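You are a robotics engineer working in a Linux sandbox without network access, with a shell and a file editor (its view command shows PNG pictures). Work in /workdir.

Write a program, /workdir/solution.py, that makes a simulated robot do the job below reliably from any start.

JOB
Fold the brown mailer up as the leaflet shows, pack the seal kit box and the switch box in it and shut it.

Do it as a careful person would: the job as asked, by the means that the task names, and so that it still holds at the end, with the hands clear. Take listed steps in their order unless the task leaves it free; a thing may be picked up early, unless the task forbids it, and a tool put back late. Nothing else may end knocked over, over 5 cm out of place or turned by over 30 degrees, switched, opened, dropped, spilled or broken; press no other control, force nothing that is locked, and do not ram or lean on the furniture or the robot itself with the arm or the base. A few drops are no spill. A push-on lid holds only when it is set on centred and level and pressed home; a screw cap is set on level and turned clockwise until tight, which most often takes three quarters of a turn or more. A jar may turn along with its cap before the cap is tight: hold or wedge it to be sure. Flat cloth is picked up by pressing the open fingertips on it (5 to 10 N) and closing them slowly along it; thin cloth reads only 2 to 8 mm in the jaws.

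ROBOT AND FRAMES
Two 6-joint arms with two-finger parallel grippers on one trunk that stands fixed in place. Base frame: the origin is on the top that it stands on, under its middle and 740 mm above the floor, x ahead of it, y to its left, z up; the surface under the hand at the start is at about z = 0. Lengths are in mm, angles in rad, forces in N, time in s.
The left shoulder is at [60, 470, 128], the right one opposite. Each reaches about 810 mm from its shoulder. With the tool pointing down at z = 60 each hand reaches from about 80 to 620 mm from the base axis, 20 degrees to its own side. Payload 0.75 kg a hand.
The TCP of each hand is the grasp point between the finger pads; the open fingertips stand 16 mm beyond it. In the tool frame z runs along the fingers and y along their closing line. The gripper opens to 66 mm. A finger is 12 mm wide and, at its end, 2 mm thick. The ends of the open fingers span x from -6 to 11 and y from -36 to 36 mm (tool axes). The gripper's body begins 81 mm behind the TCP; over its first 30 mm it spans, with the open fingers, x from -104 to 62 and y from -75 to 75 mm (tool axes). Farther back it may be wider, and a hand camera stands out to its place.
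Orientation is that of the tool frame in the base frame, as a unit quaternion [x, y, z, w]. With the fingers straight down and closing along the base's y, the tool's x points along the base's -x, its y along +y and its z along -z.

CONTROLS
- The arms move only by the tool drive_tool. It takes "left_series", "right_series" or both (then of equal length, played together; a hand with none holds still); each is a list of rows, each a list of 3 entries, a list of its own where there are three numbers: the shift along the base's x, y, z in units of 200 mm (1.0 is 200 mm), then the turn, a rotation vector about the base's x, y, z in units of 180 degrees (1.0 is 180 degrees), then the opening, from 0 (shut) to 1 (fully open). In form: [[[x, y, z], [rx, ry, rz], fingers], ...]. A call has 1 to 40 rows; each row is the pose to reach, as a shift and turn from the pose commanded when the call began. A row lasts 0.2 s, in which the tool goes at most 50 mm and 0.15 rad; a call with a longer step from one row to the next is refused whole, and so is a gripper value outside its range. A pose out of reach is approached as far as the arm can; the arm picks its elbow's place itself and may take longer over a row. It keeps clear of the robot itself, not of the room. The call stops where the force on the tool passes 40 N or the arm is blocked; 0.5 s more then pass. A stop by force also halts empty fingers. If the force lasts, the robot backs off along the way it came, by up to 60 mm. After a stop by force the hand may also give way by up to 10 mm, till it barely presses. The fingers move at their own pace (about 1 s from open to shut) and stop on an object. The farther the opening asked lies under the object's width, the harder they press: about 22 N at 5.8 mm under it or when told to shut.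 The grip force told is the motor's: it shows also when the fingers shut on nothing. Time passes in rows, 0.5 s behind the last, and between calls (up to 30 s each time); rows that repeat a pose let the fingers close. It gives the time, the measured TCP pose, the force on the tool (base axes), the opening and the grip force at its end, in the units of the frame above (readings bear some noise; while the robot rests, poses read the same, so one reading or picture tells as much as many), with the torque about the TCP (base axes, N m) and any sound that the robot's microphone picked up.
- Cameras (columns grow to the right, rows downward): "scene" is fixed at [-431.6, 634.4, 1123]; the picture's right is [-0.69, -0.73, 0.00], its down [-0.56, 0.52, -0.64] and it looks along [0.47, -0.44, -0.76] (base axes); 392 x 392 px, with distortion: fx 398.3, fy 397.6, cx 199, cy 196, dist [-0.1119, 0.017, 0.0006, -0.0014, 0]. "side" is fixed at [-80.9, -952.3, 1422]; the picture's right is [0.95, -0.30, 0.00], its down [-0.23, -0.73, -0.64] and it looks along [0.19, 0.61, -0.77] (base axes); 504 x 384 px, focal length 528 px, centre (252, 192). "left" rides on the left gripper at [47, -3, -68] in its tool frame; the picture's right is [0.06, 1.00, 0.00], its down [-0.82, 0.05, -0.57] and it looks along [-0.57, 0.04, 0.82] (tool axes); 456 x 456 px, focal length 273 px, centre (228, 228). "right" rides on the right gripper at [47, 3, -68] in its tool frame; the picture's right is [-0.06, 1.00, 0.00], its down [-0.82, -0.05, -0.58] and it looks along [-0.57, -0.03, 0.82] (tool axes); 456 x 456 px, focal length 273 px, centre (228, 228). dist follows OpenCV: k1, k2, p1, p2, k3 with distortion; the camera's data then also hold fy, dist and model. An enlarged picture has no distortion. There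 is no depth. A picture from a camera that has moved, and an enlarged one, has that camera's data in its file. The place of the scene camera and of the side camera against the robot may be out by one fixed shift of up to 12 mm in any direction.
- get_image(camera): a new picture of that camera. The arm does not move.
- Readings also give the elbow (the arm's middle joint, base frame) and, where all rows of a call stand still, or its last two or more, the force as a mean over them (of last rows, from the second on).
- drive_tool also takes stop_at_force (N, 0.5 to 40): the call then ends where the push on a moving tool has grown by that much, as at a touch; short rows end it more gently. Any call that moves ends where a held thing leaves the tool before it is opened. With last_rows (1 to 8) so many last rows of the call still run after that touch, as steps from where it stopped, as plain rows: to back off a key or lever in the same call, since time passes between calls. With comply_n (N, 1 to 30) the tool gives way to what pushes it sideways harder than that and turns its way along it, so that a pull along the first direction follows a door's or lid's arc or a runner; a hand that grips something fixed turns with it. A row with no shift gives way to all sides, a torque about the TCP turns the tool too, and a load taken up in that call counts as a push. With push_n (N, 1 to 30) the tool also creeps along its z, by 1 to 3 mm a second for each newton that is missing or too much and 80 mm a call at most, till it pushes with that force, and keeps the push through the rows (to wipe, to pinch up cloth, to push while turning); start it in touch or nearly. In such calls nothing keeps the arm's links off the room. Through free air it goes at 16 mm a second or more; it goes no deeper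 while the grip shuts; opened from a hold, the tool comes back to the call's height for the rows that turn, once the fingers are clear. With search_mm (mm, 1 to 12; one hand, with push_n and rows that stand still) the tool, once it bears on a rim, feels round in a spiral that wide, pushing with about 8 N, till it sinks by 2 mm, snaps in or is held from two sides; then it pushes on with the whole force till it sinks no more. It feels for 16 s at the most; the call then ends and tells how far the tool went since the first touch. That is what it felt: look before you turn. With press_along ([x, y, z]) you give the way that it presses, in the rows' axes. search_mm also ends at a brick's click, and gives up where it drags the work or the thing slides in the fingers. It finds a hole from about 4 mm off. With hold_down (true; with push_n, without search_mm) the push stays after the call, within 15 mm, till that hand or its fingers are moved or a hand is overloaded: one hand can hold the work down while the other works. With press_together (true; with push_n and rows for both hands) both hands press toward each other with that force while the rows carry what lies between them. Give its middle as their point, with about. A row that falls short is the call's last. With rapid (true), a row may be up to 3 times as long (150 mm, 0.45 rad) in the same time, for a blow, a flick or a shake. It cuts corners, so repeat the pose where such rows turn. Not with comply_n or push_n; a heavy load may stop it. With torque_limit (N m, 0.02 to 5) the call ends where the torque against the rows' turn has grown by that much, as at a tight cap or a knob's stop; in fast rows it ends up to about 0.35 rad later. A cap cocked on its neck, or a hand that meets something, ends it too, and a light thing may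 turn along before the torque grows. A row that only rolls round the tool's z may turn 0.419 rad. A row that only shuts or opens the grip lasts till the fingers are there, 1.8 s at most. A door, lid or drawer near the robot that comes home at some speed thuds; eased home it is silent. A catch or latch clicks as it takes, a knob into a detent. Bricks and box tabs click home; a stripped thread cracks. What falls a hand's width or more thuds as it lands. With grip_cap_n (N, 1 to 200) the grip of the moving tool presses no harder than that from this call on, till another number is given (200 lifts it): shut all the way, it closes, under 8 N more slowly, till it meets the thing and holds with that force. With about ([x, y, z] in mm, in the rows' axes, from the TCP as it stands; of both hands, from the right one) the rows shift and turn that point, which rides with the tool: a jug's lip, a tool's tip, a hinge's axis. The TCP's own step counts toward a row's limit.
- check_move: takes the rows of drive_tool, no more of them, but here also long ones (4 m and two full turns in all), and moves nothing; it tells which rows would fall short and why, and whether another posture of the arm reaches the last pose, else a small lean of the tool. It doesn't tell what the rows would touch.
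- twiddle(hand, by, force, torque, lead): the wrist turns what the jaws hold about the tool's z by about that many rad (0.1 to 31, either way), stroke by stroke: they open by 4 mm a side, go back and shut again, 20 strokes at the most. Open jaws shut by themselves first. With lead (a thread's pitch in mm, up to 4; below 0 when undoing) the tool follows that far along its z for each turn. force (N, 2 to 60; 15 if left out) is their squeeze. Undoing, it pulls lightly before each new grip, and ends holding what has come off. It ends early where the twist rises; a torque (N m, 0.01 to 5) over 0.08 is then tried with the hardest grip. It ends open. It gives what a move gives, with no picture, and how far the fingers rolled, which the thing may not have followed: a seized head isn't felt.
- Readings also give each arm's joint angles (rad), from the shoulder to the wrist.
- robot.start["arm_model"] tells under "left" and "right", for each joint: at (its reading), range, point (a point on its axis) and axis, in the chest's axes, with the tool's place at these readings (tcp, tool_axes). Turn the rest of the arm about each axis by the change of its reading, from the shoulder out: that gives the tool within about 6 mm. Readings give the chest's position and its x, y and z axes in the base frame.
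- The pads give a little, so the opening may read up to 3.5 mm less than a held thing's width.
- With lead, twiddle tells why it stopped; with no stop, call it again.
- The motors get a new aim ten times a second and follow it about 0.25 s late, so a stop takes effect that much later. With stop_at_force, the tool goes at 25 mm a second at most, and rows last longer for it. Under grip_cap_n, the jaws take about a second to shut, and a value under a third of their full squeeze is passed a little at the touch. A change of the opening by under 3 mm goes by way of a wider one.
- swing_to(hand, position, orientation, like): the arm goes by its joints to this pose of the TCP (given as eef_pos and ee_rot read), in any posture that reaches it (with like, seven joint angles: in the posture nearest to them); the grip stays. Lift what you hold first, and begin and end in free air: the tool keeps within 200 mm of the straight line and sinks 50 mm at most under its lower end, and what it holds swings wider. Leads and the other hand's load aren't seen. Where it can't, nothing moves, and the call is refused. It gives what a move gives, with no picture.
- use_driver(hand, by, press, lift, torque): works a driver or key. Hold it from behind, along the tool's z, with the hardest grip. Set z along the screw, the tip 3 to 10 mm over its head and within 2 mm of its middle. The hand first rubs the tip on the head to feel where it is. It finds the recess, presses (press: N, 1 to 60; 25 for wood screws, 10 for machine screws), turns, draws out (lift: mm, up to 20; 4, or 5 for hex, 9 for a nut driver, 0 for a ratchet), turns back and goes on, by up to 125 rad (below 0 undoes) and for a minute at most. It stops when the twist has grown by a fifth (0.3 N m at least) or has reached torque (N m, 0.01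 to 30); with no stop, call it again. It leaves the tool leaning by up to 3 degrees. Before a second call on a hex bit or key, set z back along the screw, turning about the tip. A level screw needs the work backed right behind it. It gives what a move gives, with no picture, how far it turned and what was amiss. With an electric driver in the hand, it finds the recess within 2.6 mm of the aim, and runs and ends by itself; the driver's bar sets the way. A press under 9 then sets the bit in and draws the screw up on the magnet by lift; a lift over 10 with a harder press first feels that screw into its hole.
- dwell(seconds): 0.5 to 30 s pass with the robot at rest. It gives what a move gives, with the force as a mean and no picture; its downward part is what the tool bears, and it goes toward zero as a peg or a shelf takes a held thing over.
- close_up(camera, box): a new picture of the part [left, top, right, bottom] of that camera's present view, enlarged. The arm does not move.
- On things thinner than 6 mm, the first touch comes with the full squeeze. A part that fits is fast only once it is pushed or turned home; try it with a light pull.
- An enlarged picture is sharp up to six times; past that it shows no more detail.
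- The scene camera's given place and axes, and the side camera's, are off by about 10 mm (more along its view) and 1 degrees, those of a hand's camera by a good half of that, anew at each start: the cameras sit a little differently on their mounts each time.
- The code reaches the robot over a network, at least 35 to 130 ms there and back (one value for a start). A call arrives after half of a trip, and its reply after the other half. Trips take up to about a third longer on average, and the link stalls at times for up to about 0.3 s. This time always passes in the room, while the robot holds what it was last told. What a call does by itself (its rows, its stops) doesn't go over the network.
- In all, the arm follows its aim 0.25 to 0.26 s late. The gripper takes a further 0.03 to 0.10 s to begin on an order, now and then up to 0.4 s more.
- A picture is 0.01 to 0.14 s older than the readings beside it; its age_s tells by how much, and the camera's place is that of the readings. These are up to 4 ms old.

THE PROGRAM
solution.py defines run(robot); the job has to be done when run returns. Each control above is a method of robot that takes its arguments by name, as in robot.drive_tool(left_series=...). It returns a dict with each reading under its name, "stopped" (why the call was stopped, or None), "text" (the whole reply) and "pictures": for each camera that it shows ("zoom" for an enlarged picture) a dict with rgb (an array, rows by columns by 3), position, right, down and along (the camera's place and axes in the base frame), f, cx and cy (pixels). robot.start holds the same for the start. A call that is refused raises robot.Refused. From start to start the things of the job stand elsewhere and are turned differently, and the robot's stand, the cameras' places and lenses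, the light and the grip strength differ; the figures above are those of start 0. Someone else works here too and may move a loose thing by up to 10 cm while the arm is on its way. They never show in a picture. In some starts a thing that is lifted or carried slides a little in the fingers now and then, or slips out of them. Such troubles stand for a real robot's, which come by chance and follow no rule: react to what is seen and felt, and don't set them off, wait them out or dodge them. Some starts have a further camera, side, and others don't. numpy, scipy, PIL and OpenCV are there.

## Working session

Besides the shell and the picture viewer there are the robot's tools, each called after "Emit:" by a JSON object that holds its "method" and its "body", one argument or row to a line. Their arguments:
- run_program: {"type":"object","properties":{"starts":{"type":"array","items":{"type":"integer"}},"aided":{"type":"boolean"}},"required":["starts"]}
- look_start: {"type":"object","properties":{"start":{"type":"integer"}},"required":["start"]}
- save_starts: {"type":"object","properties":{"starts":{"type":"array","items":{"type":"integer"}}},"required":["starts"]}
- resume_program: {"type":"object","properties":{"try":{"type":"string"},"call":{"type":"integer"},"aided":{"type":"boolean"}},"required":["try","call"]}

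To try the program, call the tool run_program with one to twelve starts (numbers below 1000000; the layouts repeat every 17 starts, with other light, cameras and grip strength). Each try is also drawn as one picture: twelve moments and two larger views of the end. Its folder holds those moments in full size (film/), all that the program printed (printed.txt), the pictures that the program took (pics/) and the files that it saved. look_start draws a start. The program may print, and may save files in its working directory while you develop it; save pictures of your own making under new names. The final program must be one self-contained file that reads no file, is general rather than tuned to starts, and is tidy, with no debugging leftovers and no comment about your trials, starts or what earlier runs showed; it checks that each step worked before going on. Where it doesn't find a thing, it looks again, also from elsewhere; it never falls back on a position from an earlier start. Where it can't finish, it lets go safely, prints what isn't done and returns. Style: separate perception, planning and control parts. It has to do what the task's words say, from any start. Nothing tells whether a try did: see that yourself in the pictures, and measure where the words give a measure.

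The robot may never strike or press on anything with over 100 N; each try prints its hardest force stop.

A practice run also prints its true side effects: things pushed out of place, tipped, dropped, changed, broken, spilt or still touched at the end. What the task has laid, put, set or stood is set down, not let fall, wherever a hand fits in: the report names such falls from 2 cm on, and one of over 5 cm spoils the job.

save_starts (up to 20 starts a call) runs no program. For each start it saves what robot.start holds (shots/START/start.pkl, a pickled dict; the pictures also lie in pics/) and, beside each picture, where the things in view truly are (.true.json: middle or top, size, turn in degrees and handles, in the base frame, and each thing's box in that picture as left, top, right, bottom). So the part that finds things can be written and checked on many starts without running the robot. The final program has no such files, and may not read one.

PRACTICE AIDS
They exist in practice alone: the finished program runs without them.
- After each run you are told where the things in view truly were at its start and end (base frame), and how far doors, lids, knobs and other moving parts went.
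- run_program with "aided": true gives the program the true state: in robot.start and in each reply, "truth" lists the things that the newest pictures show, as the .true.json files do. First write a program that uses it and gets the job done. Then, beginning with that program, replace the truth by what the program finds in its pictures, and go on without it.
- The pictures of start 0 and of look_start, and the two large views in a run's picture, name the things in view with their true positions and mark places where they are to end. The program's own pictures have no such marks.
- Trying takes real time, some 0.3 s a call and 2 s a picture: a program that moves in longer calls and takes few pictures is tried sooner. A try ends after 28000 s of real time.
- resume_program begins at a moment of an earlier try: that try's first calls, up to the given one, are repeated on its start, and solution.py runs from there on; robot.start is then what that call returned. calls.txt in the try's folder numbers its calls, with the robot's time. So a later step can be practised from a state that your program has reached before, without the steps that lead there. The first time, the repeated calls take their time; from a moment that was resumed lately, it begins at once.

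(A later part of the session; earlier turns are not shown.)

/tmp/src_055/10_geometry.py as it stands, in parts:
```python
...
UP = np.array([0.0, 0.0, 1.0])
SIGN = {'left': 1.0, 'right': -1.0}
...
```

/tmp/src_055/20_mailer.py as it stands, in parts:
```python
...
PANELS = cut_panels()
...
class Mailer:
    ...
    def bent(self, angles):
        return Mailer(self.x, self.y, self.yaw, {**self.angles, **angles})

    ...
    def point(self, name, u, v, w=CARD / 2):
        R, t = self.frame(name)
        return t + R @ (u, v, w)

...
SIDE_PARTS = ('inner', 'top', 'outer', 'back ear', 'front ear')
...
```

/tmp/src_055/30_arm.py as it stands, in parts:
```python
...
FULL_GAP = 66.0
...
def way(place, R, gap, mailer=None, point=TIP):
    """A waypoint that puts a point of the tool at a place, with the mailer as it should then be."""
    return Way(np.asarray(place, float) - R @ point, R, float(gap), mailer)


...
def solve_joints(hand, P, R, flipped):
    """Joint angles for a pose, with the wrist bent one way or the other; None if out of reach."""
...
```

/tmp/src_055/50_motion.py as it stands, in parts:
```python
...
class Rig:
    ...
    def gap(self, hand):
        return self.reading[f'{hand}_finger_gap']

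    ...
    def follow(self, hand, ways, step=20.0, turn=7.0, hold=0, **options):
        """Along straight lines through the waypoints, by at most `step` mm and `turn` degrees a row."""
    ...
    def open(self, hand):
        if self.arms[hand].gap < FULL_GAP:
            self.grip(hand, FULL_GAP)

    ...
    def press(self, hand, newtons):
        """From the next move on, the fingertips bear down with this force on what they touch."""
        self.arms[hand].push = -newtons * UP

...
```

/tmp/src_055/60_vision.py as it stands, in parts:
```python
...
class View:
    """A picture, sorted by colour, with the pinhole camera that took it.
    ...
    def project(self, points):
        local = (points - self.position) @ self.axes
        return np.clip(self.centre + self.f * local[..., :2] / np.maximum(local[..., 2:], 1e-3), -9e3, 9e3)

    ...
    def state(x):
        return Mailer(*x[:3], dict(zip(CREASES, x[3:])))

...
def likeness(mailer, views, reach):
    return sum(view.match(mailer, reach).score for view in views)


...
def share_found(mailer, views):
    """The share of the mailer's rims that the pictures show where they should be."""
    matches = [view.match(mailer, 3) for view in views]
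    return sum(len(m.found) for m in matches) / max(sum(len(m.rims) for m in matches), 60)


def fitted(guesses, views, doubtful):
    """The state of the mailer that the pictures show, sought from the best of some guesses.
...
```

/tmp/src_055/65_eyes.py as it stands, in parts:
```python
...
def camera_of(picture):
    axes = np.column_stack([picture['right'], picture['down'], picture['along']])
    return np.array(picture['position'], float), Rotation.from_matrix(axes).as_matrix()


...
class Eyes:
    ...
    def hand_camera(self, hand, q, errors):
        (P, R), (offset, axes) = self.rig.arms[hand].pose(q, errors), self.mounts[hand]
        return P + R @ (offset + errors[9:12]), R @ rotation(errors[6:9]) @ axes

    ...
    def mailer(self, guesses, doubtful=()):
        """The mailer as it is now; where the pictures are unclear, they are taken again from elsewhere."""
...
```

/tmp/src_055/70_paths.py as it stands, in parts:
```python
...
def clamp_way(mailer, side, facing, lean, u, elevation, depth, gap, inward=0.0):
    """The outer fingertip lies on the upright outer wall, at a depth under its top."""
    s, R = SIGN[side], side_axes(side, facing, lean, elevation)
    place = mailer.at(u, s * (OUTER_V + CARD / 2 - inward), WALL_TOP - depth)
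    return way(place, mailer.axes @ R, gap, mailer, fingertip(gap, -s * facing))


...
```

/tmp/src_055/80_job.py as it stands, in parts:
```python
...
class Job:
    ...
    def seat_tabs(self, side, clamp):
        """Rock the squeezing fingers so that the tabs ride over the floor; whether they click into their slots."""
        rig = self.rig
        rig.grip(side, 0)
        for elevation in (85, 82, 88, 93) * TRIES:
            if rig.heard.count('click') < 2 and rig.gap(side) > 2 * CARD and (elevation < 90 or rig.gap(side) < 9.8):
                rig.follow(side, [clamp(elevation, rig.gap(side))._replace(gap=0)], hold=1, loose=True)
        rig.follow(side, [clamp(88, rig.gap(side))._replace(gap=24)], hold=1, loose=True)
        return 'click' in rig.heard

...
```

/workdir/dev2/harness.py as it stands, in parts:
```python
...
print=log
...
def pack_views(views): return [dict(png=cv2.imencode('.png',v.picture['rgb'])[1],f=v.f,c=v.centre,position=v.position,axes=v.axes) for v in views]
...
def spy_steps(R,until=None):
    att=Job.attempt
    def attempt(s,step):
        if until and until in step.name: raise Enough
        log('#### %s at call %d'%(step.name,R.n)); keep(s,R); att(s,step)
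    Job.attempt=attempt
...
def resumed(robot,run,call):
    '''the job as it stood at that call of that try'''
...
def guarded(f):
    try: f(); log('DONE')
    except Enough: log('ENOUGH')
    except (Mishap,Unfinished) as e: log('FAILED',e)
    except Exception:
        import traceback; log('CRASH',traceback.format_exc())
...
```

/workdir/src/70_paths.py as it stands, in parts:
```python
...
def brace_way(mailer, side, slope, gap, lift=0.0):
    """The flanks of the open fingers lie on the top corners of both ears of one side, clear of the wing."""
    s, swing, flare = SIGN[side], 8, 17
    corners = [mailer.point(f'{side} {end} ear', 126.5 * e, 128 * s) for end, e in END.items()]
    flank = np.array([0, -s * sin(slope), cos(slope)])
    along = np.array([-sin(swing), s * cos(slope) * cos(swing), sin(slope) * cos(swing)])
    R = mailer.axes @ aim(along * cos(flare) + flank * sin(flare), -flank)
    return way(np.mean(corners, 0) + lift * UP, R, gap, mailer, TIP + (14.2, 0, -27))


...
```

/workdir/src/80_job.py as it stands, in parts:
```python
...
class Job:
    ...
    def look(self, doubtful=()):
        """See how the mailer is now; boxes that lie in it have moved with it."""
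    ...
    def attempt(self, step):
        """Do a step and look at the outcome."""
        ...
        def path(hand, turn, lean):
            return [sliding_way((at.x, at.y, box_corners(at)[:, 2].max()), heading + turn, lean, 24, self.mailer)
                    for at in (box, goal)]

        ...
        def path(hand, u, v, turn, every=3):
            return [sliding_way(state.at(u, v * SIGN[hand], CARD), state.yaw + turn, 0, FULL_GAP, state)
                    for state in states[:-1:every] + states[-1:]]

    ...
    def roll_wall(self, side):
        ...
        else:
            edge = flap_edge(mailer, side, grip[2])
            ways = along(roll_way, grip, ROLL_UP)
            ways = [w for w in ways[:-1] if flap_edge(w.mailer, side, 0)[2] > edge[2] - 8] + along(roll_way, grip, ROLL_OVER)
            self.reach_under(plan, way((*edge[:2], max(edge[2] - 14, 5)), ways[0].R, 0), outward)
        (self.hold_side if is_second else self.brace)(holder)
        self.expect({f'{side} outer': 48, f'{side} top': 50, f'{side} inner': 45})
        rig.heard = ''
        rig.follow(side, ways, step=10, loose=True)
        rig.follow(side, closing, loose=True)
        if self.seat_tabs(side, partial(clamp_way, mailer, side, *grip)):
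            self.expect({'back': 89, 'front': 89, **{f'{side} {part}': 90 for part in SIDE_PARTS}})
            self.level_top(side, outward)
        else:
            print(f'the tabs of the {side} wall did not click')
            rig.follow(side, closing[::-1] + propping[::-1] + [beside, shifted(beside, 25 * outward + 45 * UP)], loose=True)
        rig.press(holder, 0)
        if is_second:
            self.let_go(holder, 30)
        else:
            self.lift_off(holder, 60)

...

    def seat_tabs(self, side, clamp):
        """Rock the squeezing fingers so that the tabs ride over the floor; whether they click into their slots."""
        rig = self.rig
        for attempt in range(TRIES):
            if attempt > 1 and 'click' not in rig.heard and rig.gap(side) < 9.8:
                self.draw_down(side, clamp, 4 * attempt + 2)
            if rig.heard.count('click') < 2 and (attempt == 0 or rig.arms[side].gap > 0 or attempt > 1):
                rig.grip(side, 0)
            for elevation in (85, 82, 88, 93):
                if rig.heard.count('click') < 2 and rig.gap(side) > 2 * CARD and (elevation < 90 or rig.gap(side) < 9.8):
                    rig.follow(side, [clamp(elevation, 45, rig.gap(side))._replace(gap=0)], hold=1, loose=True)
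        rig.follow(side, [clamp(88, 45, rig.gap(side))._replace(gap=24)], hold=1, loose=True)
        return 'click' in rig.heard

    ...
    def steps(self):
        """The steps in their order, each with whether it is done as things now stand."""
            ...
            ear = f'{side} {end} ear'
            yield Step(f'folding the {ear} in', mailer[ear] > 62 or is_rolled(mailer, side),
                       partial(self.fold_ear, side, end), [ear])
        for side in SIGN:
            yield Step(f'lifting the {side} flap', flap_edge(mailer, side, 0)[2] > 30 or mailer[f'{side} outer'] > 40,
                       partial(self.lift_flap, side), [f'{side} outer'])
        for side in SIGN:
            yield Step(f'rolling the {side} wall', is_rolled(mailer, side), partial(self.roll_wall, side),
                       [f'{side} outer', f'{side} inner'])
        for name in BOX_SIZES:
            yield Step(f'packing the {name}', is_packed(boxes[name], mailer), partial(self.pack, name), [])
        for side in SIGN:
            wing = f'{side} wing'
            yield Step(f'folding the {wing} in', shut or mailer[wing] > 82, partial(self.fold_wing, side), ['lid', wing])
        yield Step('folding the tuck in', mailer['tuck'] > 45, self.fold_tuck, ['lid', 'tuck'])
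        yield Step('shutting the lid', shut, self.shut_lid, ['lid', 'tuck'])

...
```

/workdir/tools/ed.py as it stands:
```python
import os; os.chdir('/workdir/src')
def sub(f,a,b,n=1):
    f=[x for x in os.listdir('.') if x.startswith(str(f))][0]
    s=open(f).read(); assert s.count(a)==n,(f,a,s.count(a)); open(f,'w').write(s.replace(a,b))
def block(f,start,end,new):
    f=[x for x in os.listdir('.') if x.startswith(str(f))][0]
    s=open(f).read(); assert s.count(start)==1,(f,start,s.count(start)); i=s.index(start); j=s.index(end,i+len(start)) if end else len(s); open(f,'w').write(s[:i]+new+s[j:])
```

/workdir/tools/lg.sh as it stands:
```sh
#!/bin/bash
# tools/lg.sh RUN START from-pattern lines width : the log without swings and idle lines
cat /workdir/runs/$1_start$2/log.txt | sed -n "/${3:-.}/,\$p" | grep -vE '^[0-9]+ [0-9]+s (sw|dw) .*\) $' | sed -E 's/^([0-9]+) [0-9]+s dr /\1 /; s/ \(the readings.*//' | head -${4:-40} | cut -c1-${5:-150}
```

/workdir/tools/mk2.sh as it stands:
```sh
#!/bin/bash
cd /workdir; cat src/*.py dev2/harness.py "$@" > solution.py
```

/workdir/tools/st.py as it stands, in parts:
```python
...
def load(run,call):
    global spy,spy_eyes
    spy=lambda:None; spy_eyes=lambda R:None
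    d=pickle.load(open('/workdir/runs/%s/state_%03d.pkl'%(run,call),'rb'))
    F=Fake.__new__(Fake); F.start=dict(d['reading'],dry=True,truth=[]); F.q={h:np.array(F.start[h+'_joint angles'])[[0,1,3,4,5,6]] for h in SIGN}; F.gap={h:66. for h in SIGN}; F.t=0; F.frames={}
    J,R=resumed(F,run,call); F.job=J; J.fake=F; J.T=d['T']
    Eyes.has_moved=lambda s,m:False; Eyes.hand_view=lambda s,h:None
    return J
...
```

```bash
cd /workdir && cp /tmp/src_055/80_job.py src/80_job.py && cat > /tmp/e.py <<'E'
exec(open('/workdir/tools/ed.py').read())
sub(80,"""        rig.follow(side, ways, step=10, loose=True)
        rig.follow(side, closing, loose=True)
        if self.seat_tabs(side, lambda elevation, gap: clamp_way(mailer, side, *grip, elevation, 45, gap)):
""","""        rig.follow(side, ways, step=10, loose=True)
        clamp = partial(clamp_way, mailer, side, *grip)
        if half_rolled:
            self.crease_top(side, clamp)
            rig.follow(side, propping[-1:], loose=True)
        rig.follow(side, closing, loose=True)
        if self.seat_tabs(side, clamp):
""")
sub(80,"clamp(elevation, rig.gap(side))","clamp(elevation, 45, rig.gap(side))")
sub(80,"clamp(88, rig.gap(side))","clamp(88, 45, rig.gap(side))")
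sub(80,"    def seat_tabs(",'''    def crease_top(self, side, clamp):
        """One fingertip props a half rolled wall, and the other bears on its top: the tabs then reach low enough."""
        rig = self.rig
        over = [clamp(30, 14, FULL_GAP, 2), clamp(30, 8, 24, 2)]
        rig.follow(side, over + [clamp(30, 17, 24, 2)], step=6, loose=True)
        for n in (15,22,28):
            rig.press(side, n)
            rig.follow(side, [clamp(30, 23, 24, 2)], hold=5, loose=True)
        rig.press(side, 0)
        rig.follow(side, over[::-1], step=6, loose=True)

    def seat_tabs(''')
E
python3 /tmp/e.py; cat > dev2/x4.py <<'E'
def run(robot):
    J,R=resumed(robot,'057_start109',552); spy_steps(R)
    guarded(lambda:J.attempt(next(s for s in J.steps() if not s.done)))
E
tools/mk2.sh dev2/x4.py; sed -n 1,138p src/30_arm.py
```

```text
# =============================================================== the arms

JOINT_LOW = np.array([-3.054, -1.815, 0.035, -3.054, -1.8326, -3.054])
JOINT_HIGH = np.array([3.054, 1.2217, 3.1067, 3.054, 2.199, 3.054])
UPPER_ARM, FOREARM, WRIST_TO_TCP = np.array([59.55, 0.0, 300.0]), 300.0, 199.7
FULL_GAP = 66.0
TIP = np.array([2.5, 0.0, 16.0])
Way = namedtuple('Way', 'P R gap mailer')


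def way(place, R, gap, mailer=None, point=TIP):
    """A waypoint that puts a point of the tool at a place, with the mailer as it should then be."""
    return Way(np.asarray(place, float) - R @ point, R, float(gap), mailer)


def shifted(w, shift):
    return w._replace(P=w.P + shift)


def backed(w, distance):
    return shifted(w, -distance * w.R[:, 2])


def between(a, b, share):
    """A waypoint on the straight way from a to b."""
    return b._replace(P=a.P + share * (b.P - a.P), R=rotation(share * rotvec(b.R @ a.R.T)) @ a.R)


def fingertip(gap, side):
    """The inner edge of the end of one finger, in the tool frame."""
    return TIP + (0.0, side * gap / 2, 0.0)


def shoulder(hand):
    return np.array([60.0, 470.0 * SIGN[hand], 128.0])


def linkage(hand, q):
    """TCP, tool axes, a point on each joint's axis, and those axes, for the drawn geometry."""
    s = -SIGN[hand]
    base = rot_z(s * q[0])
    upper = base @ rot_y(q[1])
    fore = upper @ rot_y(q[2])
    rolled = fore @ rot_z(s * q[3])
    pitched = rolled @ rot_y(q[4])
    tool = pitched @ rot_z(s * q[5])
    start = shoulder(hand)
    elbow = start + upper @ UPPER_ARM
    wrist = elbow + fore[:, 2] * FOREARM
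    axes = np.array([s * UP, base[:, 1], base[:, 1], s * fore[:, 2], rolled[:, 1], s * pitched[:, 2]])
    return wrist + tool[:, 2] * WRIST_TO_TCP, tool, np.array([start, start, elbow, wrist, wrist, wrist]), axes


def reach_wrist(hand, wrist):
    """The first three joints that put the wrist at a place, or None."""
    offset = wrist - shoulder(hand)
    radius, upper = np.hypot(*offset[:2]), np.linalg.norm(UPPER_ARM)
    c = (offset @ offset - upper ** 2 - FOREARM ** 2) / (2 * upper * FOREARM)
    if abs(c) > 1:
        return None
    bend, kink = np.arccos(c), np.arctan2(UPPER_ARM[0], UPPER_ARM[2])
    pitch = np.arctan2(radius, offset[2]) - np.arctan2(FOREARM * np.sin(bend), upper + FOREARM * c)
    return np.array([-SIGN[hand] * np.arctan2(offset[1], offset[0]), pitch - kink, bend + kink])


def solve_joints(hand, P, R, flipped):
    """Joint angles for a pose, with the wrist bent one way or the other; None if out of reach."""
    s = -SIGN[hand]
    q = reach_wrist(hand, P - R[:, 2] * WRIST_TO_TCP)
    if q is None:
        return None
    M = (rot_z(s * q[0]) @ rot_y(q[1] + q[2])).T @ R
    roll, pitch, spin = np.arctan2(M[1, 2], M[0, 2]), np.arccos(np.clip(M[2, 2], -1, 1)), np.arctan2(M[2, 1], -M[2, 0])
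    if flipped:
        roll, pitch, spin = roll - np.copysign(np.pi, roll), -pitch, spin - np.copysign(np.pi, spin)
    return np.array([*q, s * roll, pitch, s * spin])


class Arm:
    """One arm as it truly is: the errors of its readings, and how its joints sag and stick.

    `errors` holds six joint offsets, the turn and shift of the hand camera on its mount,
    and the turn and shift of the arm's foot.
    """
    GIVE = 1 / np.array([130.0, 490.0, 600.0, 42.0, 100.0, 20.0])
    SAG = np.radians([0, 0.21, 0.118, 0.4, 0.35, 0])
    STICK = np.radians([0.2, 0.6, 0.3, 0.2, 0.28, 0.28])
    STICK_PER_LOAD = np.radians([0, 0.082, 0.08, 0, 0, 0])

    def __init__(self, hand):
        self.hand = hand
        self.errors = np.zeros(18)
        self.foot = shoulder(hand) * (1, 1, 0)
        self.q = np.zeros(6)
        self.heading = np.zeros(6)
        self.bias = np.zeros(6)
        self.push = np.zeros(3)
        self.gap = FULL_GAP
        self.commanded = None

    def pose(self, q, errors=None):
        e = self.errors if errors is None else errors
        P, R = linkage(self.hand, q + e[:6])[:2]
        tilt = rotation(e[12:15])
        return self.foot + tilt @ (P - self.foot) + e[15:18], tilt @ R

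    def joints(self, P, R, flipped):
        e = self.errors
        tilt = rotation(e[12:15])
        q = solve_joints(self.hand, tilt.T @ (P - e[15:18] - self.foot) + self.foot, tilt.T @ R, flipped)
        return None if q is None else q - e[:6]

    def weight_torques(self, q):
        _, R, points, axes = linkage(self.hand, q)
        start, elbow, wrist = points[[0, 2, 3]]
        masses = [(0.79, start + (elbow - start) * 0.7, 1), (0.32, elbow + (wrist - elbow) * 0.35, 2),
                  (0.41, elbow + (wrist - elbow) * 0.84, 3), (0.115, wrist + R[:, 2] * 47, 4),
                  (0.42, wrist + R @ (-34, 0, 95), 5), (0.18, wrist + R[:, 2] * 145, 5)]
        torques = np.zeros(6)
        for mass, centre, last in masses:
            moments = np.cross((centre - points) / 1000, (0, 0, -9.81 * mass))
            torques[:last + 1] += (axes * moments).sum(1)[:last + 1]
        return torques

    def order_for(self, q):
        """The joint command that brings the joints to q next, and makes the tip push as asked."""
        P, R, points, axes = linkage(self.hand, q + self.errors[:6])
        bias = (axes * np.cross((P + R @ TIP - points) / 1000, self.push)).sum(1) * self.GIVE
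        self.heading = np.clip(self.heading + (q + bias - self.q - self.bias) / np.radians(0.08), -1, 1)
        self.q, self.bias = q, bias
        weight = self.weight_torques(q)
        return q - self.SAG * weight + self.heading * (self.STICK + self.STICK_PER_LOAD * np.abs(weight)) + bias

    def rest_at(self, q):
        self.q, self.heading, self.bias, self.push = q, np.zeros(6), np.zeros(6), np.zeros(3)
        self.commanded = self.order_for(q)
```

Emit:
{"method": "resume_program", "body": {
  "try": "057_start109",
  "call": 552,
  "aided": true
}}

```text
start 109: the program ran to its end; ended at 942 s after 56 calls; force stops 0; side effects: none; picture: runs/059_start109/film.png
truly, at the start (base frame, mm): brown mailer middle [141.0, 142.0, 2.0], turned -107.0 degrees; seal kit box middle [421.0, 5.0, 13.0], turned -151.0 degrees; brown mailer inside top [145.0, 141.0, 3.0], turned -107.0 degrees; switch box middle [334.0, -280.0, 11.0], turned -82.0 degrees; brown mailer left lid wing middle [356.0, 194.0, 2.0], turned to 0.0 degrees (shut 90.0, open 0.0); brown mailer right lid wing middle [290.0, -21.0, 2.0], turned to 0.0 degrees (shut 90.0, open 0.0); brown mailer lid middle [322.0, 87.0, 2.0], turned to -0.0 degrees (shut 90.0, open 0.0); brown mailer left back ear middle [267.0, 232.0, 2.0], turned to 0.0 degrees (shut 90.0, open 0.0); brown mailer back wall middle [233.0, 114.0, 2.0], turned to -0.0 degrees (shut 90.0, open 0.0); brown mailer tuck flap middle [409.0, 60.0, 2.0], turned to -0.0 degrees (shut 90.0, open 0.0); brown mailer right back ear middle [195.0, -3.0, 2.0], turned to 0.0 degrees (shut 90.0, open 0.0); brown mailer left outer wall middle [180.0, 269.0, 2.0], turned to -0.0 degrees (shut 90.0, open 0.0); brown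 mailer left wall top middle [191.0, 304.0, 2.0], turned to -0.0 degrees (shut 90.0, open 0.0); brown mailer left inner wall middle [202.0, 340.0, 2.0], turned to -0.0 degrees (shut 90.0, open 0.0); mailer leaflet middle [601.0, 129.0, 133.0], turned -91.0 degrees; brown mailer right outer wall middle [102.0, 15.0, 2.0], turned to 0.0 degrees (shut 90.0, open 0.0)
truly, at the end (base frame, mm): brown mailer middle [282.0, -4.0, 2.0], turned -90.0 degrees; seal kit box middle [413.0, 401.0, 10.0], turned 0.0 degrees; brown mailer inside top [286.0, -4.0, 3.0], turned -90.0 degrees; switch box middle [422.0, -321.0, 11.0], turned 0.0 degrees; brown mailer tuck flap middle [375.0, -3.0, 217.0], turned to -0.0 degrees (shut 90.0, open 0.0); brown mailer left lid wing middle [361.0, 109.0, 129.0], turned to 0.1 degrees (shut 90.0, open 0.0); brown mailer right lid wing middle [362.0, -116.0, 129.0], turned to 0.1 degrees (shut 90.0, open 0.0); brown mailer left inner wall middle [281.0, 107.0, 72.0], turned to 71.0 degrees (shut 90.0, open 0.0); brown mailer lid middle [362.0, -3.0, 128.0], turned to -0.2 degrees (shut 90.0, open 0.0); brown mailer left wall top middle [281.0, 138.0, 57.0], turned to 38.2 degrees (shut 90.0, open 0.0); brown mailer right inner wall middle [283.0, -200.0, 48.0], turned to 0.7 degrees (shut 90.0, open 0.0); brown mailer left front ear middle [244.0, 93.0, 37.0], turned to 86.5 degrees (shut 90.0, open 0.0); brown mailer left back ear middle [320.0, 96.0, 38.0], turned to 80.2 degrees (shut 90.0, open 0.0); brown mailer right wall top middle [282.0, -167.0, 32.0], turned to 0.6 degrees (shut 90.0, open 0.0); brown mailer left outer wall middle [281.0, 116.0, 28.0], turned to 50.1 degrees (shut 90.0, open 0.0); brown mailer right front ear middle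 [245.0, -102.0, 37.0], turned to 83.5 degrees (shut 90.0, open 0.0)
truly, parts that move: brown mailer left lid wing turns from 90 (shut) to 0 (open) degrees: 0 at the start, 0 to 0.1 on the way, 0.1 at the end; brown mailer right lid wing turns from 90 (shut) to 0 (open) degrees: 0 at the start, 0 to 0.1 on the way, 0.1 at the end; brown mailer lid turns from 90 (shut) to 0 (open) degrees: -0 at the start, -0.2 to -0 on the way, -0.2 at the end; brown mailer left back ear turns from 90 (shut) to 0 (open) degrees: 0 at the start, 0 to 90 on the way, 80.2 at the end; brown mailer back wall turns from 90 (shut) to 0 (open) degrees: -0 at the start, -0 to 83.1 on the way, 81.8 at the end; brown mailer tuck flap turns from 90 (shut) to 0 (open) degrees: -0 at the start, -0 to -0 on the way, -0 at the end; brown mailer right back ear turns from 90 (shut) to 0 (open) degrees: 0 at the start, 0 to 84.1 on the way, 70.9 at the end; brown mailer left outer wall turns from 90 (shut) to 0 (open) degrees: -0 at the start, -0 to 90.4 on the way, 50.1 at the end
```

```bash
cd /workdir; tools/lg.sh 059 109 'rolling the left wall' 70 150
```

```text
#### rolling the left wall at call 552
  plan ['left', 1, -8, -30] flip -1 {'joints': 2, 'lid': 7, 'left wing': 7, 'front': 14} 0.3s
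553 864s sw l e2/0 F[ 3 -3 2] g65.4/0 M(282,-2,-1) ba=82 fr=84 lbe=80 lfe=86 lo=50 lt=38 li=70 rbe=72 rfe=85 ro=26
  plan ['right', 10] flip -4 {'right wing': 0, 'right inner': 1, 'right top': 3, 'right outer': 6} 0.0s
562 r e1/0 F[0 1 3] g65.7/0 M(282,-2,-1) 
563 r e7/1 F[ 0 0 15] g65.0/0 M(282,-3,-1) 
564 r e7/2 F[-2 -5 11] g61.1/0 M(282,-2,-1) fr=88
565 r e5/2 F[-2 -6 12] g55.5/0 M(282,-2,-1) fr=91 rbe=75
566 r e5/2 F[-4 -6 13] g50.7/0 M(282,-2,-1) rbe=77 rfe=87
567 r e5/2 F[-4 -5 13] g46.8/0 M(282,-2,-1) 
568 l e2/0 F[-2 8 1] g66.0/2 M(282,-2,-1) lbe=88 lfe=89 lo=85 lt=36
569 l e1/0 F[-1 1 4] g24.8/2 M(283,-5,-1) lo=87 lt=41 li=80 rbe=81 rfe=86
570 l e2/1 F[ 0 0 14] g26.4/6 M(283,-5,-0) lt=57 li=73
571 l e2/1 F[-1 -3 19] g28.1/10 M(283,-5,-0) lt=60 li=68
572 l e2/1 F[ 1 -4 25] g29.8/13 M(283,-5,-0) lt=64 li=65
573 l e2/1 F[ 1 1 -4] g65.9/0 M(283,-5,0) lt=38 li=71 rbe=83 rfe=89 tilt2 z4
574 l e1/0 F[-3 6 1] g65.8/1 M(282,-5,-0) lo=82 rbe=81 rfe=86
575 l e3/0 F[-2 3 1] g24.4/1 M(282,-6,0) lo=89 lt=56 li=106
576 l e1/1 F[-2 6 2] g8.1/23 M(283,-10,0) lt=61 li=119 rbe=84 rfe=90
577 l e6/1 F[ 4 -14 -2] g9.3/22 M(281,-5,1) rbe=77 rfe=85
578 l e5/2 F[ 3 -15 -2] g10.2/22 M(281,-3,1) rbe=75
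579 l e3/1 F[-1 1 1] g8.5/22 M(281,-3,0) 
580 l e3/1 F[-3 4 0] g8.4/22 M(281,-3,0) 
581 l e3/0 F[ 4 -10 -2] g9.1/22 M(282,-3,0) 
582 l e4/2 F[ 5 -14 -1] g10.7/22 M(281,-3,0) 
583 l e2/1 F[-2 2 0] g8.4/22 M(282,-3,-0) lt=62
584 l e4/1 F[-3 3 0] g8.3/22 M(282,-3,-0) 
585 l e3/1 F[ 3 -10 -4] g8.5/22 M(282,-3,-0) lt=61
586 l e3/2 F[ 5 -14 -1] g10.5/22 M(281,-2,0) 
587 l e2/1 F[-1 2 1] g8.5/21 M(281,-2,0) lt=62
588 l e2/1 F[-3 3 1] g8.4/21 M(282,-2,-0) 
589 l e2/1 F[ 4 -10 -2] g8.8/22 M(282,-2,-0) 
590 l e3/1 F[ 6 -13 -1] g10.4/22 M(281,-2,0) 
591 l e2/0 F[-2 3 0] g8.7/22 M(282,-2,-0) lt=61
592 l e3/1 F[-2 4 1] g8.6/21 M(282,-2,-0) 
593 l e1/0 F[ 3 -6 -1] g24.8/1 M(282,-2,-0) lt=60 li=112
the tabs of the left wall did not click
594 l e105/15 F[ 3 -4 -2] g64.1/0 M(282,-3,0) lbe=86 lo=73 lt=38 li=71 rfe=88 tilt4 z8
595 l e1/0 F[-1 0 -3] g63.8/0 M(282,-3,0) lo=52 tilt3 z7
596 r e1/0 F[ 1 -1 -3] g47.1/0 M(282,-4,0) fr=84 lfe=86 rfe=84
602 936s sw r e2/0 F[ 0 1 -2] g47.1/0 M(282,-4,0) lbe=80
604 r e1/0 F[ 0 0 -1] g66.1/0 M(282,-4,0) 
  look M(279,-3,-0) ba=82 fr=84 lbe=78 lfe=85 lo=50 lt=49 li=60 rbe=70 rfe=84 ro=28 ri=-4 | d(-2.9,0.8,-0.3) lt=49/38 li=60/71 ri=-4/1 share 0.82 1.5s
DONE
```

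```bash
cd /workdir && sed -n 1,75p src/40_planner.py; ls dev dev2 tools | tr '\n' ' '; ls runs/057_start109/pics | grep png | tail -42 | head -14 | tr '\n' ' '
```

```text
# =============================================================== planning

def finger_corners(gap, side):
    return np.array([(2.5 + a * min(6 + 0.305 * d, 27), side * (gap / 2 + y), 16 - d)
                     for d in (0, 70, 90) for a in (-1, 1) for y in (0.087 * d, 2 + 0.4 * d)])


HAND_PARTS = [cuboid((-28, 28), (-75, 75), (-81, -111)), cuboid((35, 66), (-20, 20), (-60, -100)),
              cuboid((-110, -20), (-25, 25), (-81, -150)), cuboid((-35, 35), (-35, 35), (-111, -215))]
HAND_POINTS = np.vstack([surface_points(part, 14) for part in HAND_PARTS])
FINGER_POINTS = surface_points(finger_corners(0, 1), 9)
MAST_RADIUS, MAST_FOOT, LINK_RADIUS, SHOULDER_RADIUS = 25.0, 50.0, 38.0, 105.0
Plan = namedtuple('Plan', 'hand flipped margin option')


def outline_distances(outline, origin=400):
    picture = np.ones((2 * origin, 2 * origin), np.uint8)
    cv2.fillPoly(picture, [np.round(np.array(outline)[:, ::-1] + origin).astype(np.int32)], 0)
    return distance_transform_edt(picture).astype(np.float32)


PANEL_DISTANCES = {name: outline_distances(panel.outline) for name, panel in PANELS.items()}


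def panel_distance(mailer, name, points):
    R, t = mailer.frame(name)
    local = (points - t) @ R
    index = np.clip(np.round(local[:, :2]).astype(int) + 400, 0, 799)
    beside = PANEL_DISTANCES[name][index[:, 0], index[:, 1]]
    return np.hypot(beside, np.maximum(np.abs(local[:, 2] - CARD / 2) - CARD, 0))


def hand_points(P, R, gap):
    """Points on the gripper's body, and points on its fingers."""
    finger = FINGER_POINTS + (0, gap / 2, 0)
    return P + HAND_POINTS @ R.T, P + np.vstack([finger, finger * (1, -1, 1)]) @ R.T


def link_points(hand, q):
    start, elbow, wrist = linkage(hand, q)[2][[0, 2, 3]]
    return np.vstack([np.linspace(start, elbow, 8)[3:], np.linspace(elbow, wrist, 10)])


class Planner:
    """Rates hand paths by their room from joint limits, the robot, the mailer and other things."""

    def __init__(self, arms, table=None):
        self.arms = arms
        self.table = table

    def other_arm(self, hand):
        arm = self.arms[OTHER[hand]]
        return (cKDTree(np.vstack(hand_points(*arm.pose(arm.q), arm.gap))[::2]),
                cKDTree(link_points(arm.hand, arm.q)))

    def room(self, hand, q, gap, mailer, touched=(), other=None):
        """Distances (mm) from the arm to all that it must keep off; the fingers may touch some panels."""
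        body, fingers = hand_points(*self.arms[hand].pose(q), gap)
        whole, links = np.vstack([body, fingers]), link_points(hand, q)
        from_mast = np.hypot(whole[:, 0], whole[:, 1]) - np.where(whole[:, 2] < 100, MAST_FOOT, MAST_RADIUS)
        from_shoulder = np.hypot(whole[:, 0] - 60, np.abs(whole[:, 1]) - 470) + np.maximum(whole[:, 2] - 220, 0)
        room = {'table': body[:, 2].min() if 'base' in touched else whole[:, 2].min(),
                'mast': min(from_mast.min(), np.hypot(links[:, 0], links[:, 1]).min() - MAST_RADIUS - LINK_RADIUS) - 8,
                'shoulder': min(from_shoulder.min() - SHOULDER_RADIUS, (2.7 - q[2]) * 100)}
        if self.table is not None:
            room['things'] = min(self.table.room(body if 'things' in touched else whole),
                                 self.table.room(links) - LINK_RADIUS)
        if other is not None:
            sparse = whole[::3]
            room['other arm'] = min(other[0].query(sparse, distance_upper_bound=150)[0].min(),
                                    other[0].query(links, distance_upper_bound=150)[0].min() - LINK_RADIUS,
                                    other[1].query(sparse, distance_upper_bound=150)[0].min() - LINK_RADIUS, 100) - 10
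        for name in CREASES if mailer is not None else ():
            R, t = mailer.frame(name)
dev: base.py blank.py cal.py ctl.py e1.py e10.py e11.py e12.py e13.py e2.py e3.py e4.py e5.py e6.py e7.py e8.py e9.py exp.py kin.py model.py  dev2: dbg.py harness.py trueeyes.py x1.py x2.py x3.py x4.py x5.py x6.py  tools: boxes.py brace.py dry.py dry2.py dryall.sh ed.py kfit.py kinds.py layouts.py ld.py lg.sh lib.py looks.py mk.sh mk2.sh mont.py opt.py ov.sh pl.py pnp.py show.py st.py summ.py t1.py t10.py t11.py t12.py t13.py t14.py t15.py t16.py t17.py t18.py t19.py t2.py t20.py t21.py t22.py t3.py t4.py t5.py t6.py t7.py t8.py t9.py tab.py tr.sh vz.py 514_left.png 518_right.png 519_zoom.png 520_zoom.png 525_zoom.png 526_zoom.png 543_left.png 547_right.png 548_zoom.png 549_zoom.png 553_zoom.png 554_zoom.png 558_zoom.png 559_zoom.png 
```

```bash
cd /workdir && cat > /tmp/e.py <<'E'
exec(open('/workdir/tools/ed.py').read())
sub(70,"""    return way(np.mean(corners, 0) + lift * UP, R""","""    return way(np.mean(corners, 0) + mailer.axes @ (2.5, 0, lift), R""")
sub(70,"""clear of the wing.\"\"\"""","""clear of the wing.

    The back wall is the harder one to draw up, so its corner gets more of the finger.
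    \"\"\"""")
sub(80,"[f'{side} outer', f'{side} inner'])","['front', f'{side} outer', f'{side} inner'])")
E
python3 /tmp/e.py; cat > dev2/x4.py <<'E'
def run(robot):
    J,R=resumed(robot,'057_start109',552); spy_steps(R)
    global brief
    b=brief
    brief=lambda m,ref=None:b(m,ref)+' [%.1f %.1f]'%(m['back'],m['front'])
    J.look(['front'])
    guarded(lambda:J.attempt(next(s for s in J.steps() if not s.done)))
E
tools/mk2.sh dev2/x4.py
```

```text
(no output)
```

Emit:
{"method": "resume_program", "body": {
  "try": "057_start109",
  "call": 552,
  "aided": true
}}

```text
start 109: the program ran to its end; ended at 946 s after 64 calls; force stops 0; side effects: none; picture: runs/060_start109/film.png
truly, at the start (base frame, mm): brown mailer middle [141.0, 142.0, 2.0], turned -107.0 degrees; seal kit box middle [421.0, 5.0, 13.0], turned -151.0 degrees; brown mailer inside top [145.0, 141.0, 3.0], turned -107.0 degrees; switch box middle [334.0, -280.0, 11.0], turned -82.0 degrees; brown mailer left lid wing middle [356.0, 194.0, 2.0], turned to 0.0 degrees (shut 90.0, open 0.0); brown mailer right lid wing middle [290.0, -21.0, 2.0], turned to 0.0 degrees (shut 90.0, open 0.0); brown mailer lid middle [322.0, 87.0, 2.0], turned to -0.0 degrees (shut 90.0, open 0.0); brown mailer left back ear middle [267.0, 232.0, 2.0], turned to 0.0 degrees (shut 90.0, open 0.0); brown mailer back wall middle [233.0, 114.0, 2.0], turned to -0.0 degrees (shut 90.0, open 0.0); brown mailer tuck flap middle [409.0, 60.0, 2.0], turned to -0.0 degrees (shut 90.0, open 0.0); brown mailer right back ear middle [195.0, -3.0, 2.0], turned to 0.0 degrees (shut 90.0, open 0.0); brown mailer left outer wall middle [180.0, 269.0, 2.0], turned to -0.0 degrees (shut 90.0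, open 0.0); brown mailer left wall top middle [191.0, 304.0, 2.0], turned to -0.0 degrees (shut 90.0, open 0.0); brown mailer left inner wall middle [202.0, 340.0, 2.0], turned to -0.0 degrees (shut 90.0, open 0.0); mailer leaflet middle [601.0, 129.0, 133.0], turned -91.0 degrees; brown mailer right outer wall middle [102.0, 15.0, 2.0], turned to 0.0 degrees (shut 90.0, open 0.0)
truly, at the end (base frame, mm): brown mailer middle [279.0, -2.0, 2.0], turned -89.0 degrees; seal kit box middle [413.0, 401.0, 10.0], turned 0.0 degrees; brown mailer inside top [283.0, -2.0, 3.0], turned -89.0 degrees; switch box middle [422.0, -321.0, 11.0], turned 0.0 degrees; brown mailer tuck flap middle [372.0, -1.0, 217.0], turned to -0.0 degrees (shut 90.0, open 0.0); brown mailer left lid wing middle [357.0, 111.0, 129.0], turned to 0.1 degrees (shut 90.0, open 0.0); brown mailer right lid wing middle [359.0, -114.0, 129.0], turned to 0.8 degrees (shut 90.0, open 0.0); brown mailer left inner wall middle [277.0, 106.0, 71.0], turned to 71.2 degrees (shut 90.0, open 0.0); brown mailer lid middle [359.0, -2.0, 128.0], turned to -0.3 degrees (shut 90.0, open 0.0); brown mailer left wall top middle [277.0, 138.0, 58.0], turned to 40.8 degrees (shut 90.0, open 0.0); brown mailer right inner wall middle [281.0, -199.0, 47.0], turned to 0.7 degrees (shut 90.0, open 0.0); brown mailer left front ear middle [240.0, 94.0, 37.0], turned to 86.5 degrees (shut 90.0, open 0.0); brown mailer left back ear middle [317.0, 97.0, 38.0], turned to 80.6 degrees (shut 90.0, open 0.0); brown mailer left outer wall middle [277.0, 117.0, 28.0], turned to 51.2 degrees (shut 90.0, open 0.0); brown mailer right wall top middle [280.0, -166.0, 31.0], turned to 0.6 degrees (shut 90.0, open 0.0); brown mailer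 right front ear middle [242.0, -100.0, 37.0], turned to 84.7 degrees (shut 90.0, open 0.0)
truly, parts that move: brown mailer left lid wing turns from 90 (shut) to 0 (open) degrees: 0 at the start, 0 to 0.1 on the way, 0.1 at the end; brown mailer right lid wing turns from 90 (shut) to 0 (open) degrees: 0 at the start, 0 to 1.1 on the way, 0.8 at the end; brown mailer lid turns from 90 (shut) to 0 (open) degrees: -0 at the start, -0.3 to -0 on the way, -0.3 at the end; brown mailer left back ear turns from 90 (shut) to 0 (open) degrees: 0 at the start, 0 to 89.9 on the way, 80.6 at the end; brown mailer back wall turns from 90 (shut) to 0 (open) degrees: -0 at the start, -0 to 90.7 on the way, 81.9 at the end; brown mailer tuck flap turns from 90 (shut) to 0 (open) degrees: -0 at the start, -0 to -0 on the way, -0 at the end; brown mailer right back ear turns from 90 (shut) to 0 (open) degrees: 0 at the start, 0 to 89.7 on the way, 76.3 at the end; brown mailer left outer wall turns from 90 (shut) to 0 (open) degrees: -0 at the start, -0 to 90.3 on the way, 51.2 at the end
```

```bash
cd /workdir; grep look runs/060_start109/log.txt; tools/lg.sh 060 109 'rolling the left wall' 28 150
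```

```text
  look M(279,-1,-1) ba=81 fr=84 lbe=78 lfe=85 lo=50 lt=49 li=60 rbe=71 rfe=84 ro=28 ri=-4 [80.8 83.7] | d(-3.0,1.3,-0.4) lt=49/38 li=60/70 ri=-4/1 share 0.77 0.6s
  look M(276,-1,0) ba=82 fr=84 lbe=78 lfe=86 lo=51 lt=50 li=62 rbe=74 rfe=85 ro=27 ri=-4 [81.9 83.7] | d(-2.9,1.6,-0.3) lt=50/41 li=62/71 ri=-4/1 share 0.81 2.0s
#### rolling the left wall at call 560
  plan ['left', 1, -8, -30] flip -1 {'joints': 2, 'left wing': 6, 'lid': 6, 'front': 14} 0.3s
561 868s sw l e2/1 F[ 4 -3 2] g65.4/0 M(282,-2,-1)  [81.8 84.2]
562 871s sw l e1/0 F[ 3 -2 1] g65.4/0 M(282,-2,-1)  [81.8 84.2]
563 872s sw l e1/1 F[0 0 2] g65.4/0 M(282,-2,-1)  [81.8 84.2]
  plan ['right', 10] flip -6 {'right wing': -4, 'right inner': 3, 'right top': 4, 'right outer': 7} 0.0s
566 876s sw r e3/0 F[2 4 1] g65.7/0 M(282,-2,-1)  [81.8 84.2]
567 876s sw r e1/0 F[0 0 1] g65.7/0 M(282,-2,-1)  [81.8 84.2]
570 r e2/0 F[ 0 -1 3] g65.7/0 M(282,-2,-1)  [81.8 84.2]
571 r e6/1 F[ 0 2 17] g64.4/0 M(282,-3,-1) fr=86 [81.3 85.8] tilt1 z4
572 r e6/1 F[ 1 -2 14] g64.7/0 M(282,-3,-1)  [81.0 85.9]
573 r e5/2 F[-1 -5 13] g58.1/0 M(282,-2,-1) ba=84 fr=89 rbe=75 [83.9 88.8]
574 r e5/2 F[ 0 -5 12] g54.9/0 M(282,-2,-1) rbe=80 rfe=88 [85.4 90.0]
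575 r e5/2 F[-2 -5 15] g51.1/0 M(282,-2,-1) ba=88 rbe=83 rfe=89 [87.6 91.1]
576 l e0/0 F[-2 4 1] g65.5/0 M(282,-2,-1) lbe=89 lfe=89 lo=86 rbe=85 [87.7 91.1]
577 l e2/0 F[1 0 4] g24.1/0 M(281,-3,0) lo=90 [88.6 91.2]
578 l e2/1 F[ 0 -2 14] g26.8/6 M(281,-3,0) lo=87 lt=70 li=74 [88.5 91.2]
579 l e2/1 F[ 1 -2 20] g27.6/8 M(281,-3,0) lt=73 li=67 [88.5 91.2]
580 l e2/1 F[ 2 -4 22] g28.3/11 M(281,-3,0) li=65 [88.5 91.2]
581 l e3/0 F[ 2 2 -5] g65.7/1 M(281,-3,-0) lo=89 lt=41 li=71 [88.8 91.2]
582 l e1/0 F[-1 4 1] g65.6/0 M(281,-3,0) lo=85 [89.0 91.3]
583 l e2/0 F[-2 7 1] g25.2/2 M(281,-3,0) lo=89 lt=57 li=104 [89.1 91.3]
584 l e2/1 F[-4 10 2] g8.5/22 M(283,-7,2) lt=62 li=117 rfe=94 [90.4 91.0]
585 l e3/1 F[ 5 -13 -2] g9.4/22 M(281,-3,1) rbe=86 rfe=86 [90.4 91.0]
586 l e3/2 F[ 5 -13  0] g10.6/22 M(280,-2,1) lt=60 [90.4 91.0]
587 l e1/1 F[-3 5 2] g8.4/22 M(280,-1,1) lt=64 li=116 [90.5 91.0]
588 l e3/0 F[-3 5 0] g8.4/22 M(280,-1,0)  [90.6 91.0]
589 l e2/1 F[ 3 -10 -1] g9.2/22 M(281,-1,0) lt=61 li=118 [90.6 91.0]
```

```bash
cd /workdir && cat > tools/replay.py <<'E'
# views of an unaided run, with the calibration of a logged run of the same start
exec(open('/workdir/tools/st.py').read())
import json
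from PIL import Image
def pic(run,name):
    d=json.load(open('/workdir/runs/%s/pics/%s.json'%(run,name))); d['rgb']=np.array(Image.open('/workdir/runs/%s/pics/%s.png'%(run,name)).convert('RGB')); return d
def view_from(J,run,name):
    d=pic(run,name); kind=name.split('_')[1]; position,axes=camera_of(d)
    if kind in SIGN:
        off,ax=J.eyes.mounts[kind]; R=axes@ax.T; P=position-R@off
        return View(d,*J.eyes.hand_camera(kind,solve_joints(kind,P,R,False),J.rig.arms[kind].errors))
    c=min(J.eyes.fixed,key=lambda c:np.linalg.norm(J.eyes.fixed[c][0]-position)); return View(d,*J.eyes.fixed[c])
def looks_of(run):
    names=sorted(os.path.basename(f)[:-4] for f in glob.glob('/workdir/runs/%s/pics/*.png'%run)); out=[]
    for i,n in enumerate(names[:-2]):
        if n.endswith('left') and names[i+1].endswith('right') and names[i+2].endswith('zoom'):
            k=i+3+(i+3<len(names) and int(names[i+3][:3])==int(names[i+2][:3])+1); out.append(names[i:k])
    return out
def drawn(m,V):
    out=[]
    for v in V:
        im=v.picture['rgb'].copy(); s=2; im=cv2.resize(im,None,fx=s,fy=s)
        for n,p in PANELS.items():
            pts=v.project(np.array([m.point(n,*c) for c in p.outline]))*s
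            cv2.polylines(im,[np.round(pts).astype(np.int32)],True,(255,0,0) if n.startswith('right') else (0,0,255),1)
        out.append(im)
    return out
E
cat > /tmp/t.py <<'E'
exec(open('/workdir/tools/replay.py').read())
for st,call in ((105,452),(109,498)):
    J=load('057_start%d'%st,call); run='056_start%d'%st; L=looks_of(run); m=J.mailer
    for names,side in zip(L[-5:],['left']+['right']*4):
        V=[view_from(J,run,n) for n in names]
        half=m.bent({f'{side} outer': 48, f'{side} top': 50, f'{side} inner': 45})
        full=half.bent({'back': 89, 'front': 89, **{f'{side} {part}': 90 for part in SIDE_PARTS}})
        G=[full,half,m] if names in L[-5:-3] else [half,m]
        m=fitted(G,V,[f'{side} outer',f'{side} inner'])
        print(names,brief(m),'%.2f'%share_found(m,V),'%.0f'%likeness(m,V,4))
        pickle.dump(dict(views=pack_views(V),guesses=[state(g) for g in G]),open('/tmp/mis_%d_%s.pkl'%(st,names[0][:3]),'wb'))
E
OMP_NUM_THREADS=1 python3 /tmp/t.py
```

```text
['543_left', '551_right', '552_zoom', '553_zoom'] M(274,-1,1) ba=84 li=3 fr=90 lbe=90 lfe=90 lo=90 lt=90 li=90 rw=-3 rbe=76 rfe=85 ro=29 ri=-6 0.76 594
['594_left', '602_right', '603_zoom', '604_zoom'] M(272,-1,2) ba=83 fr=91 lw=3 lbe=90 lfe=90 lo=90 lt=90 li=90 rbe=78 rfe=85 ro=90 rt=50 0.80 554
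['644_left', '649_right', '650_zoom', '651_zoom'] M(271,-3,1) ba=85 fr=90 lbe=90 lfe=90 lo=90 lt=90 li=90 rbe=78 rfe=85 ro=90 rt=50 0.81 665
['692_left', '697_right', '698_zoom', '699_zoom'] M(270,-3,2) ba=84 fr=89 lbe=90 lfe=90 lo=90 lt=90 li=90 rbe=79 rfe=84 ro=89 rt=50 0.79 546
['739_left', '744_right', '745_zoom', '746_zoom'] M(268,-3,2) ba=85 fr=90 lbe=90 lfe=90 lo=90 lt=90 li=90 rbe=79 rfe=84 ro=90 rt=51 0.79 557
['648_left', '656_right', '657_zoom', '658_zoom'] M(280,2,-1) ba=86 fr=89 lbe=90 lfe=90 lo=90 lt=90 li=90 rbe=77 rfe=82 ro=31 ri=-5 0.88 913
['697_left', '705_right', '706_zoom', '707_zoom'] M(279,4,-0) ba=86 tu=5 fr=87 lbe=90 lfe=90 lo=90 lt=90 li=90 rbe=90 rfe=90 ro=90 rt=90 ri=90 0.87 895
['747_left', '752_right', '753_zoom', '754_zoom'] M(277,5,0) ba=86 fr=87 lbe=90 lfe=90 lo=90 lt=90 li=90 rbe=90 rfe=90 ro=90 rt=90 ri=90 0.86 909
['794_left', '800_right', '801_zoom', '802_zoom'] M(274,6,0) ba=86 fr=87 lbe=90 lfe=90 lo=90 lt=90 li=90 rbe=90 rfe=90 ro=90 rt=90 ri=90 0.87 906
['842_left', '847_right', '848_zoom', '849_zoom'] M(271,7,0) ba=86 fr=87 lbe=90 lfe=90 lo=90 lt=90 li=90 rbe=90 rfe=90 ro=90 rt=90 ri=90 0.86 878
```

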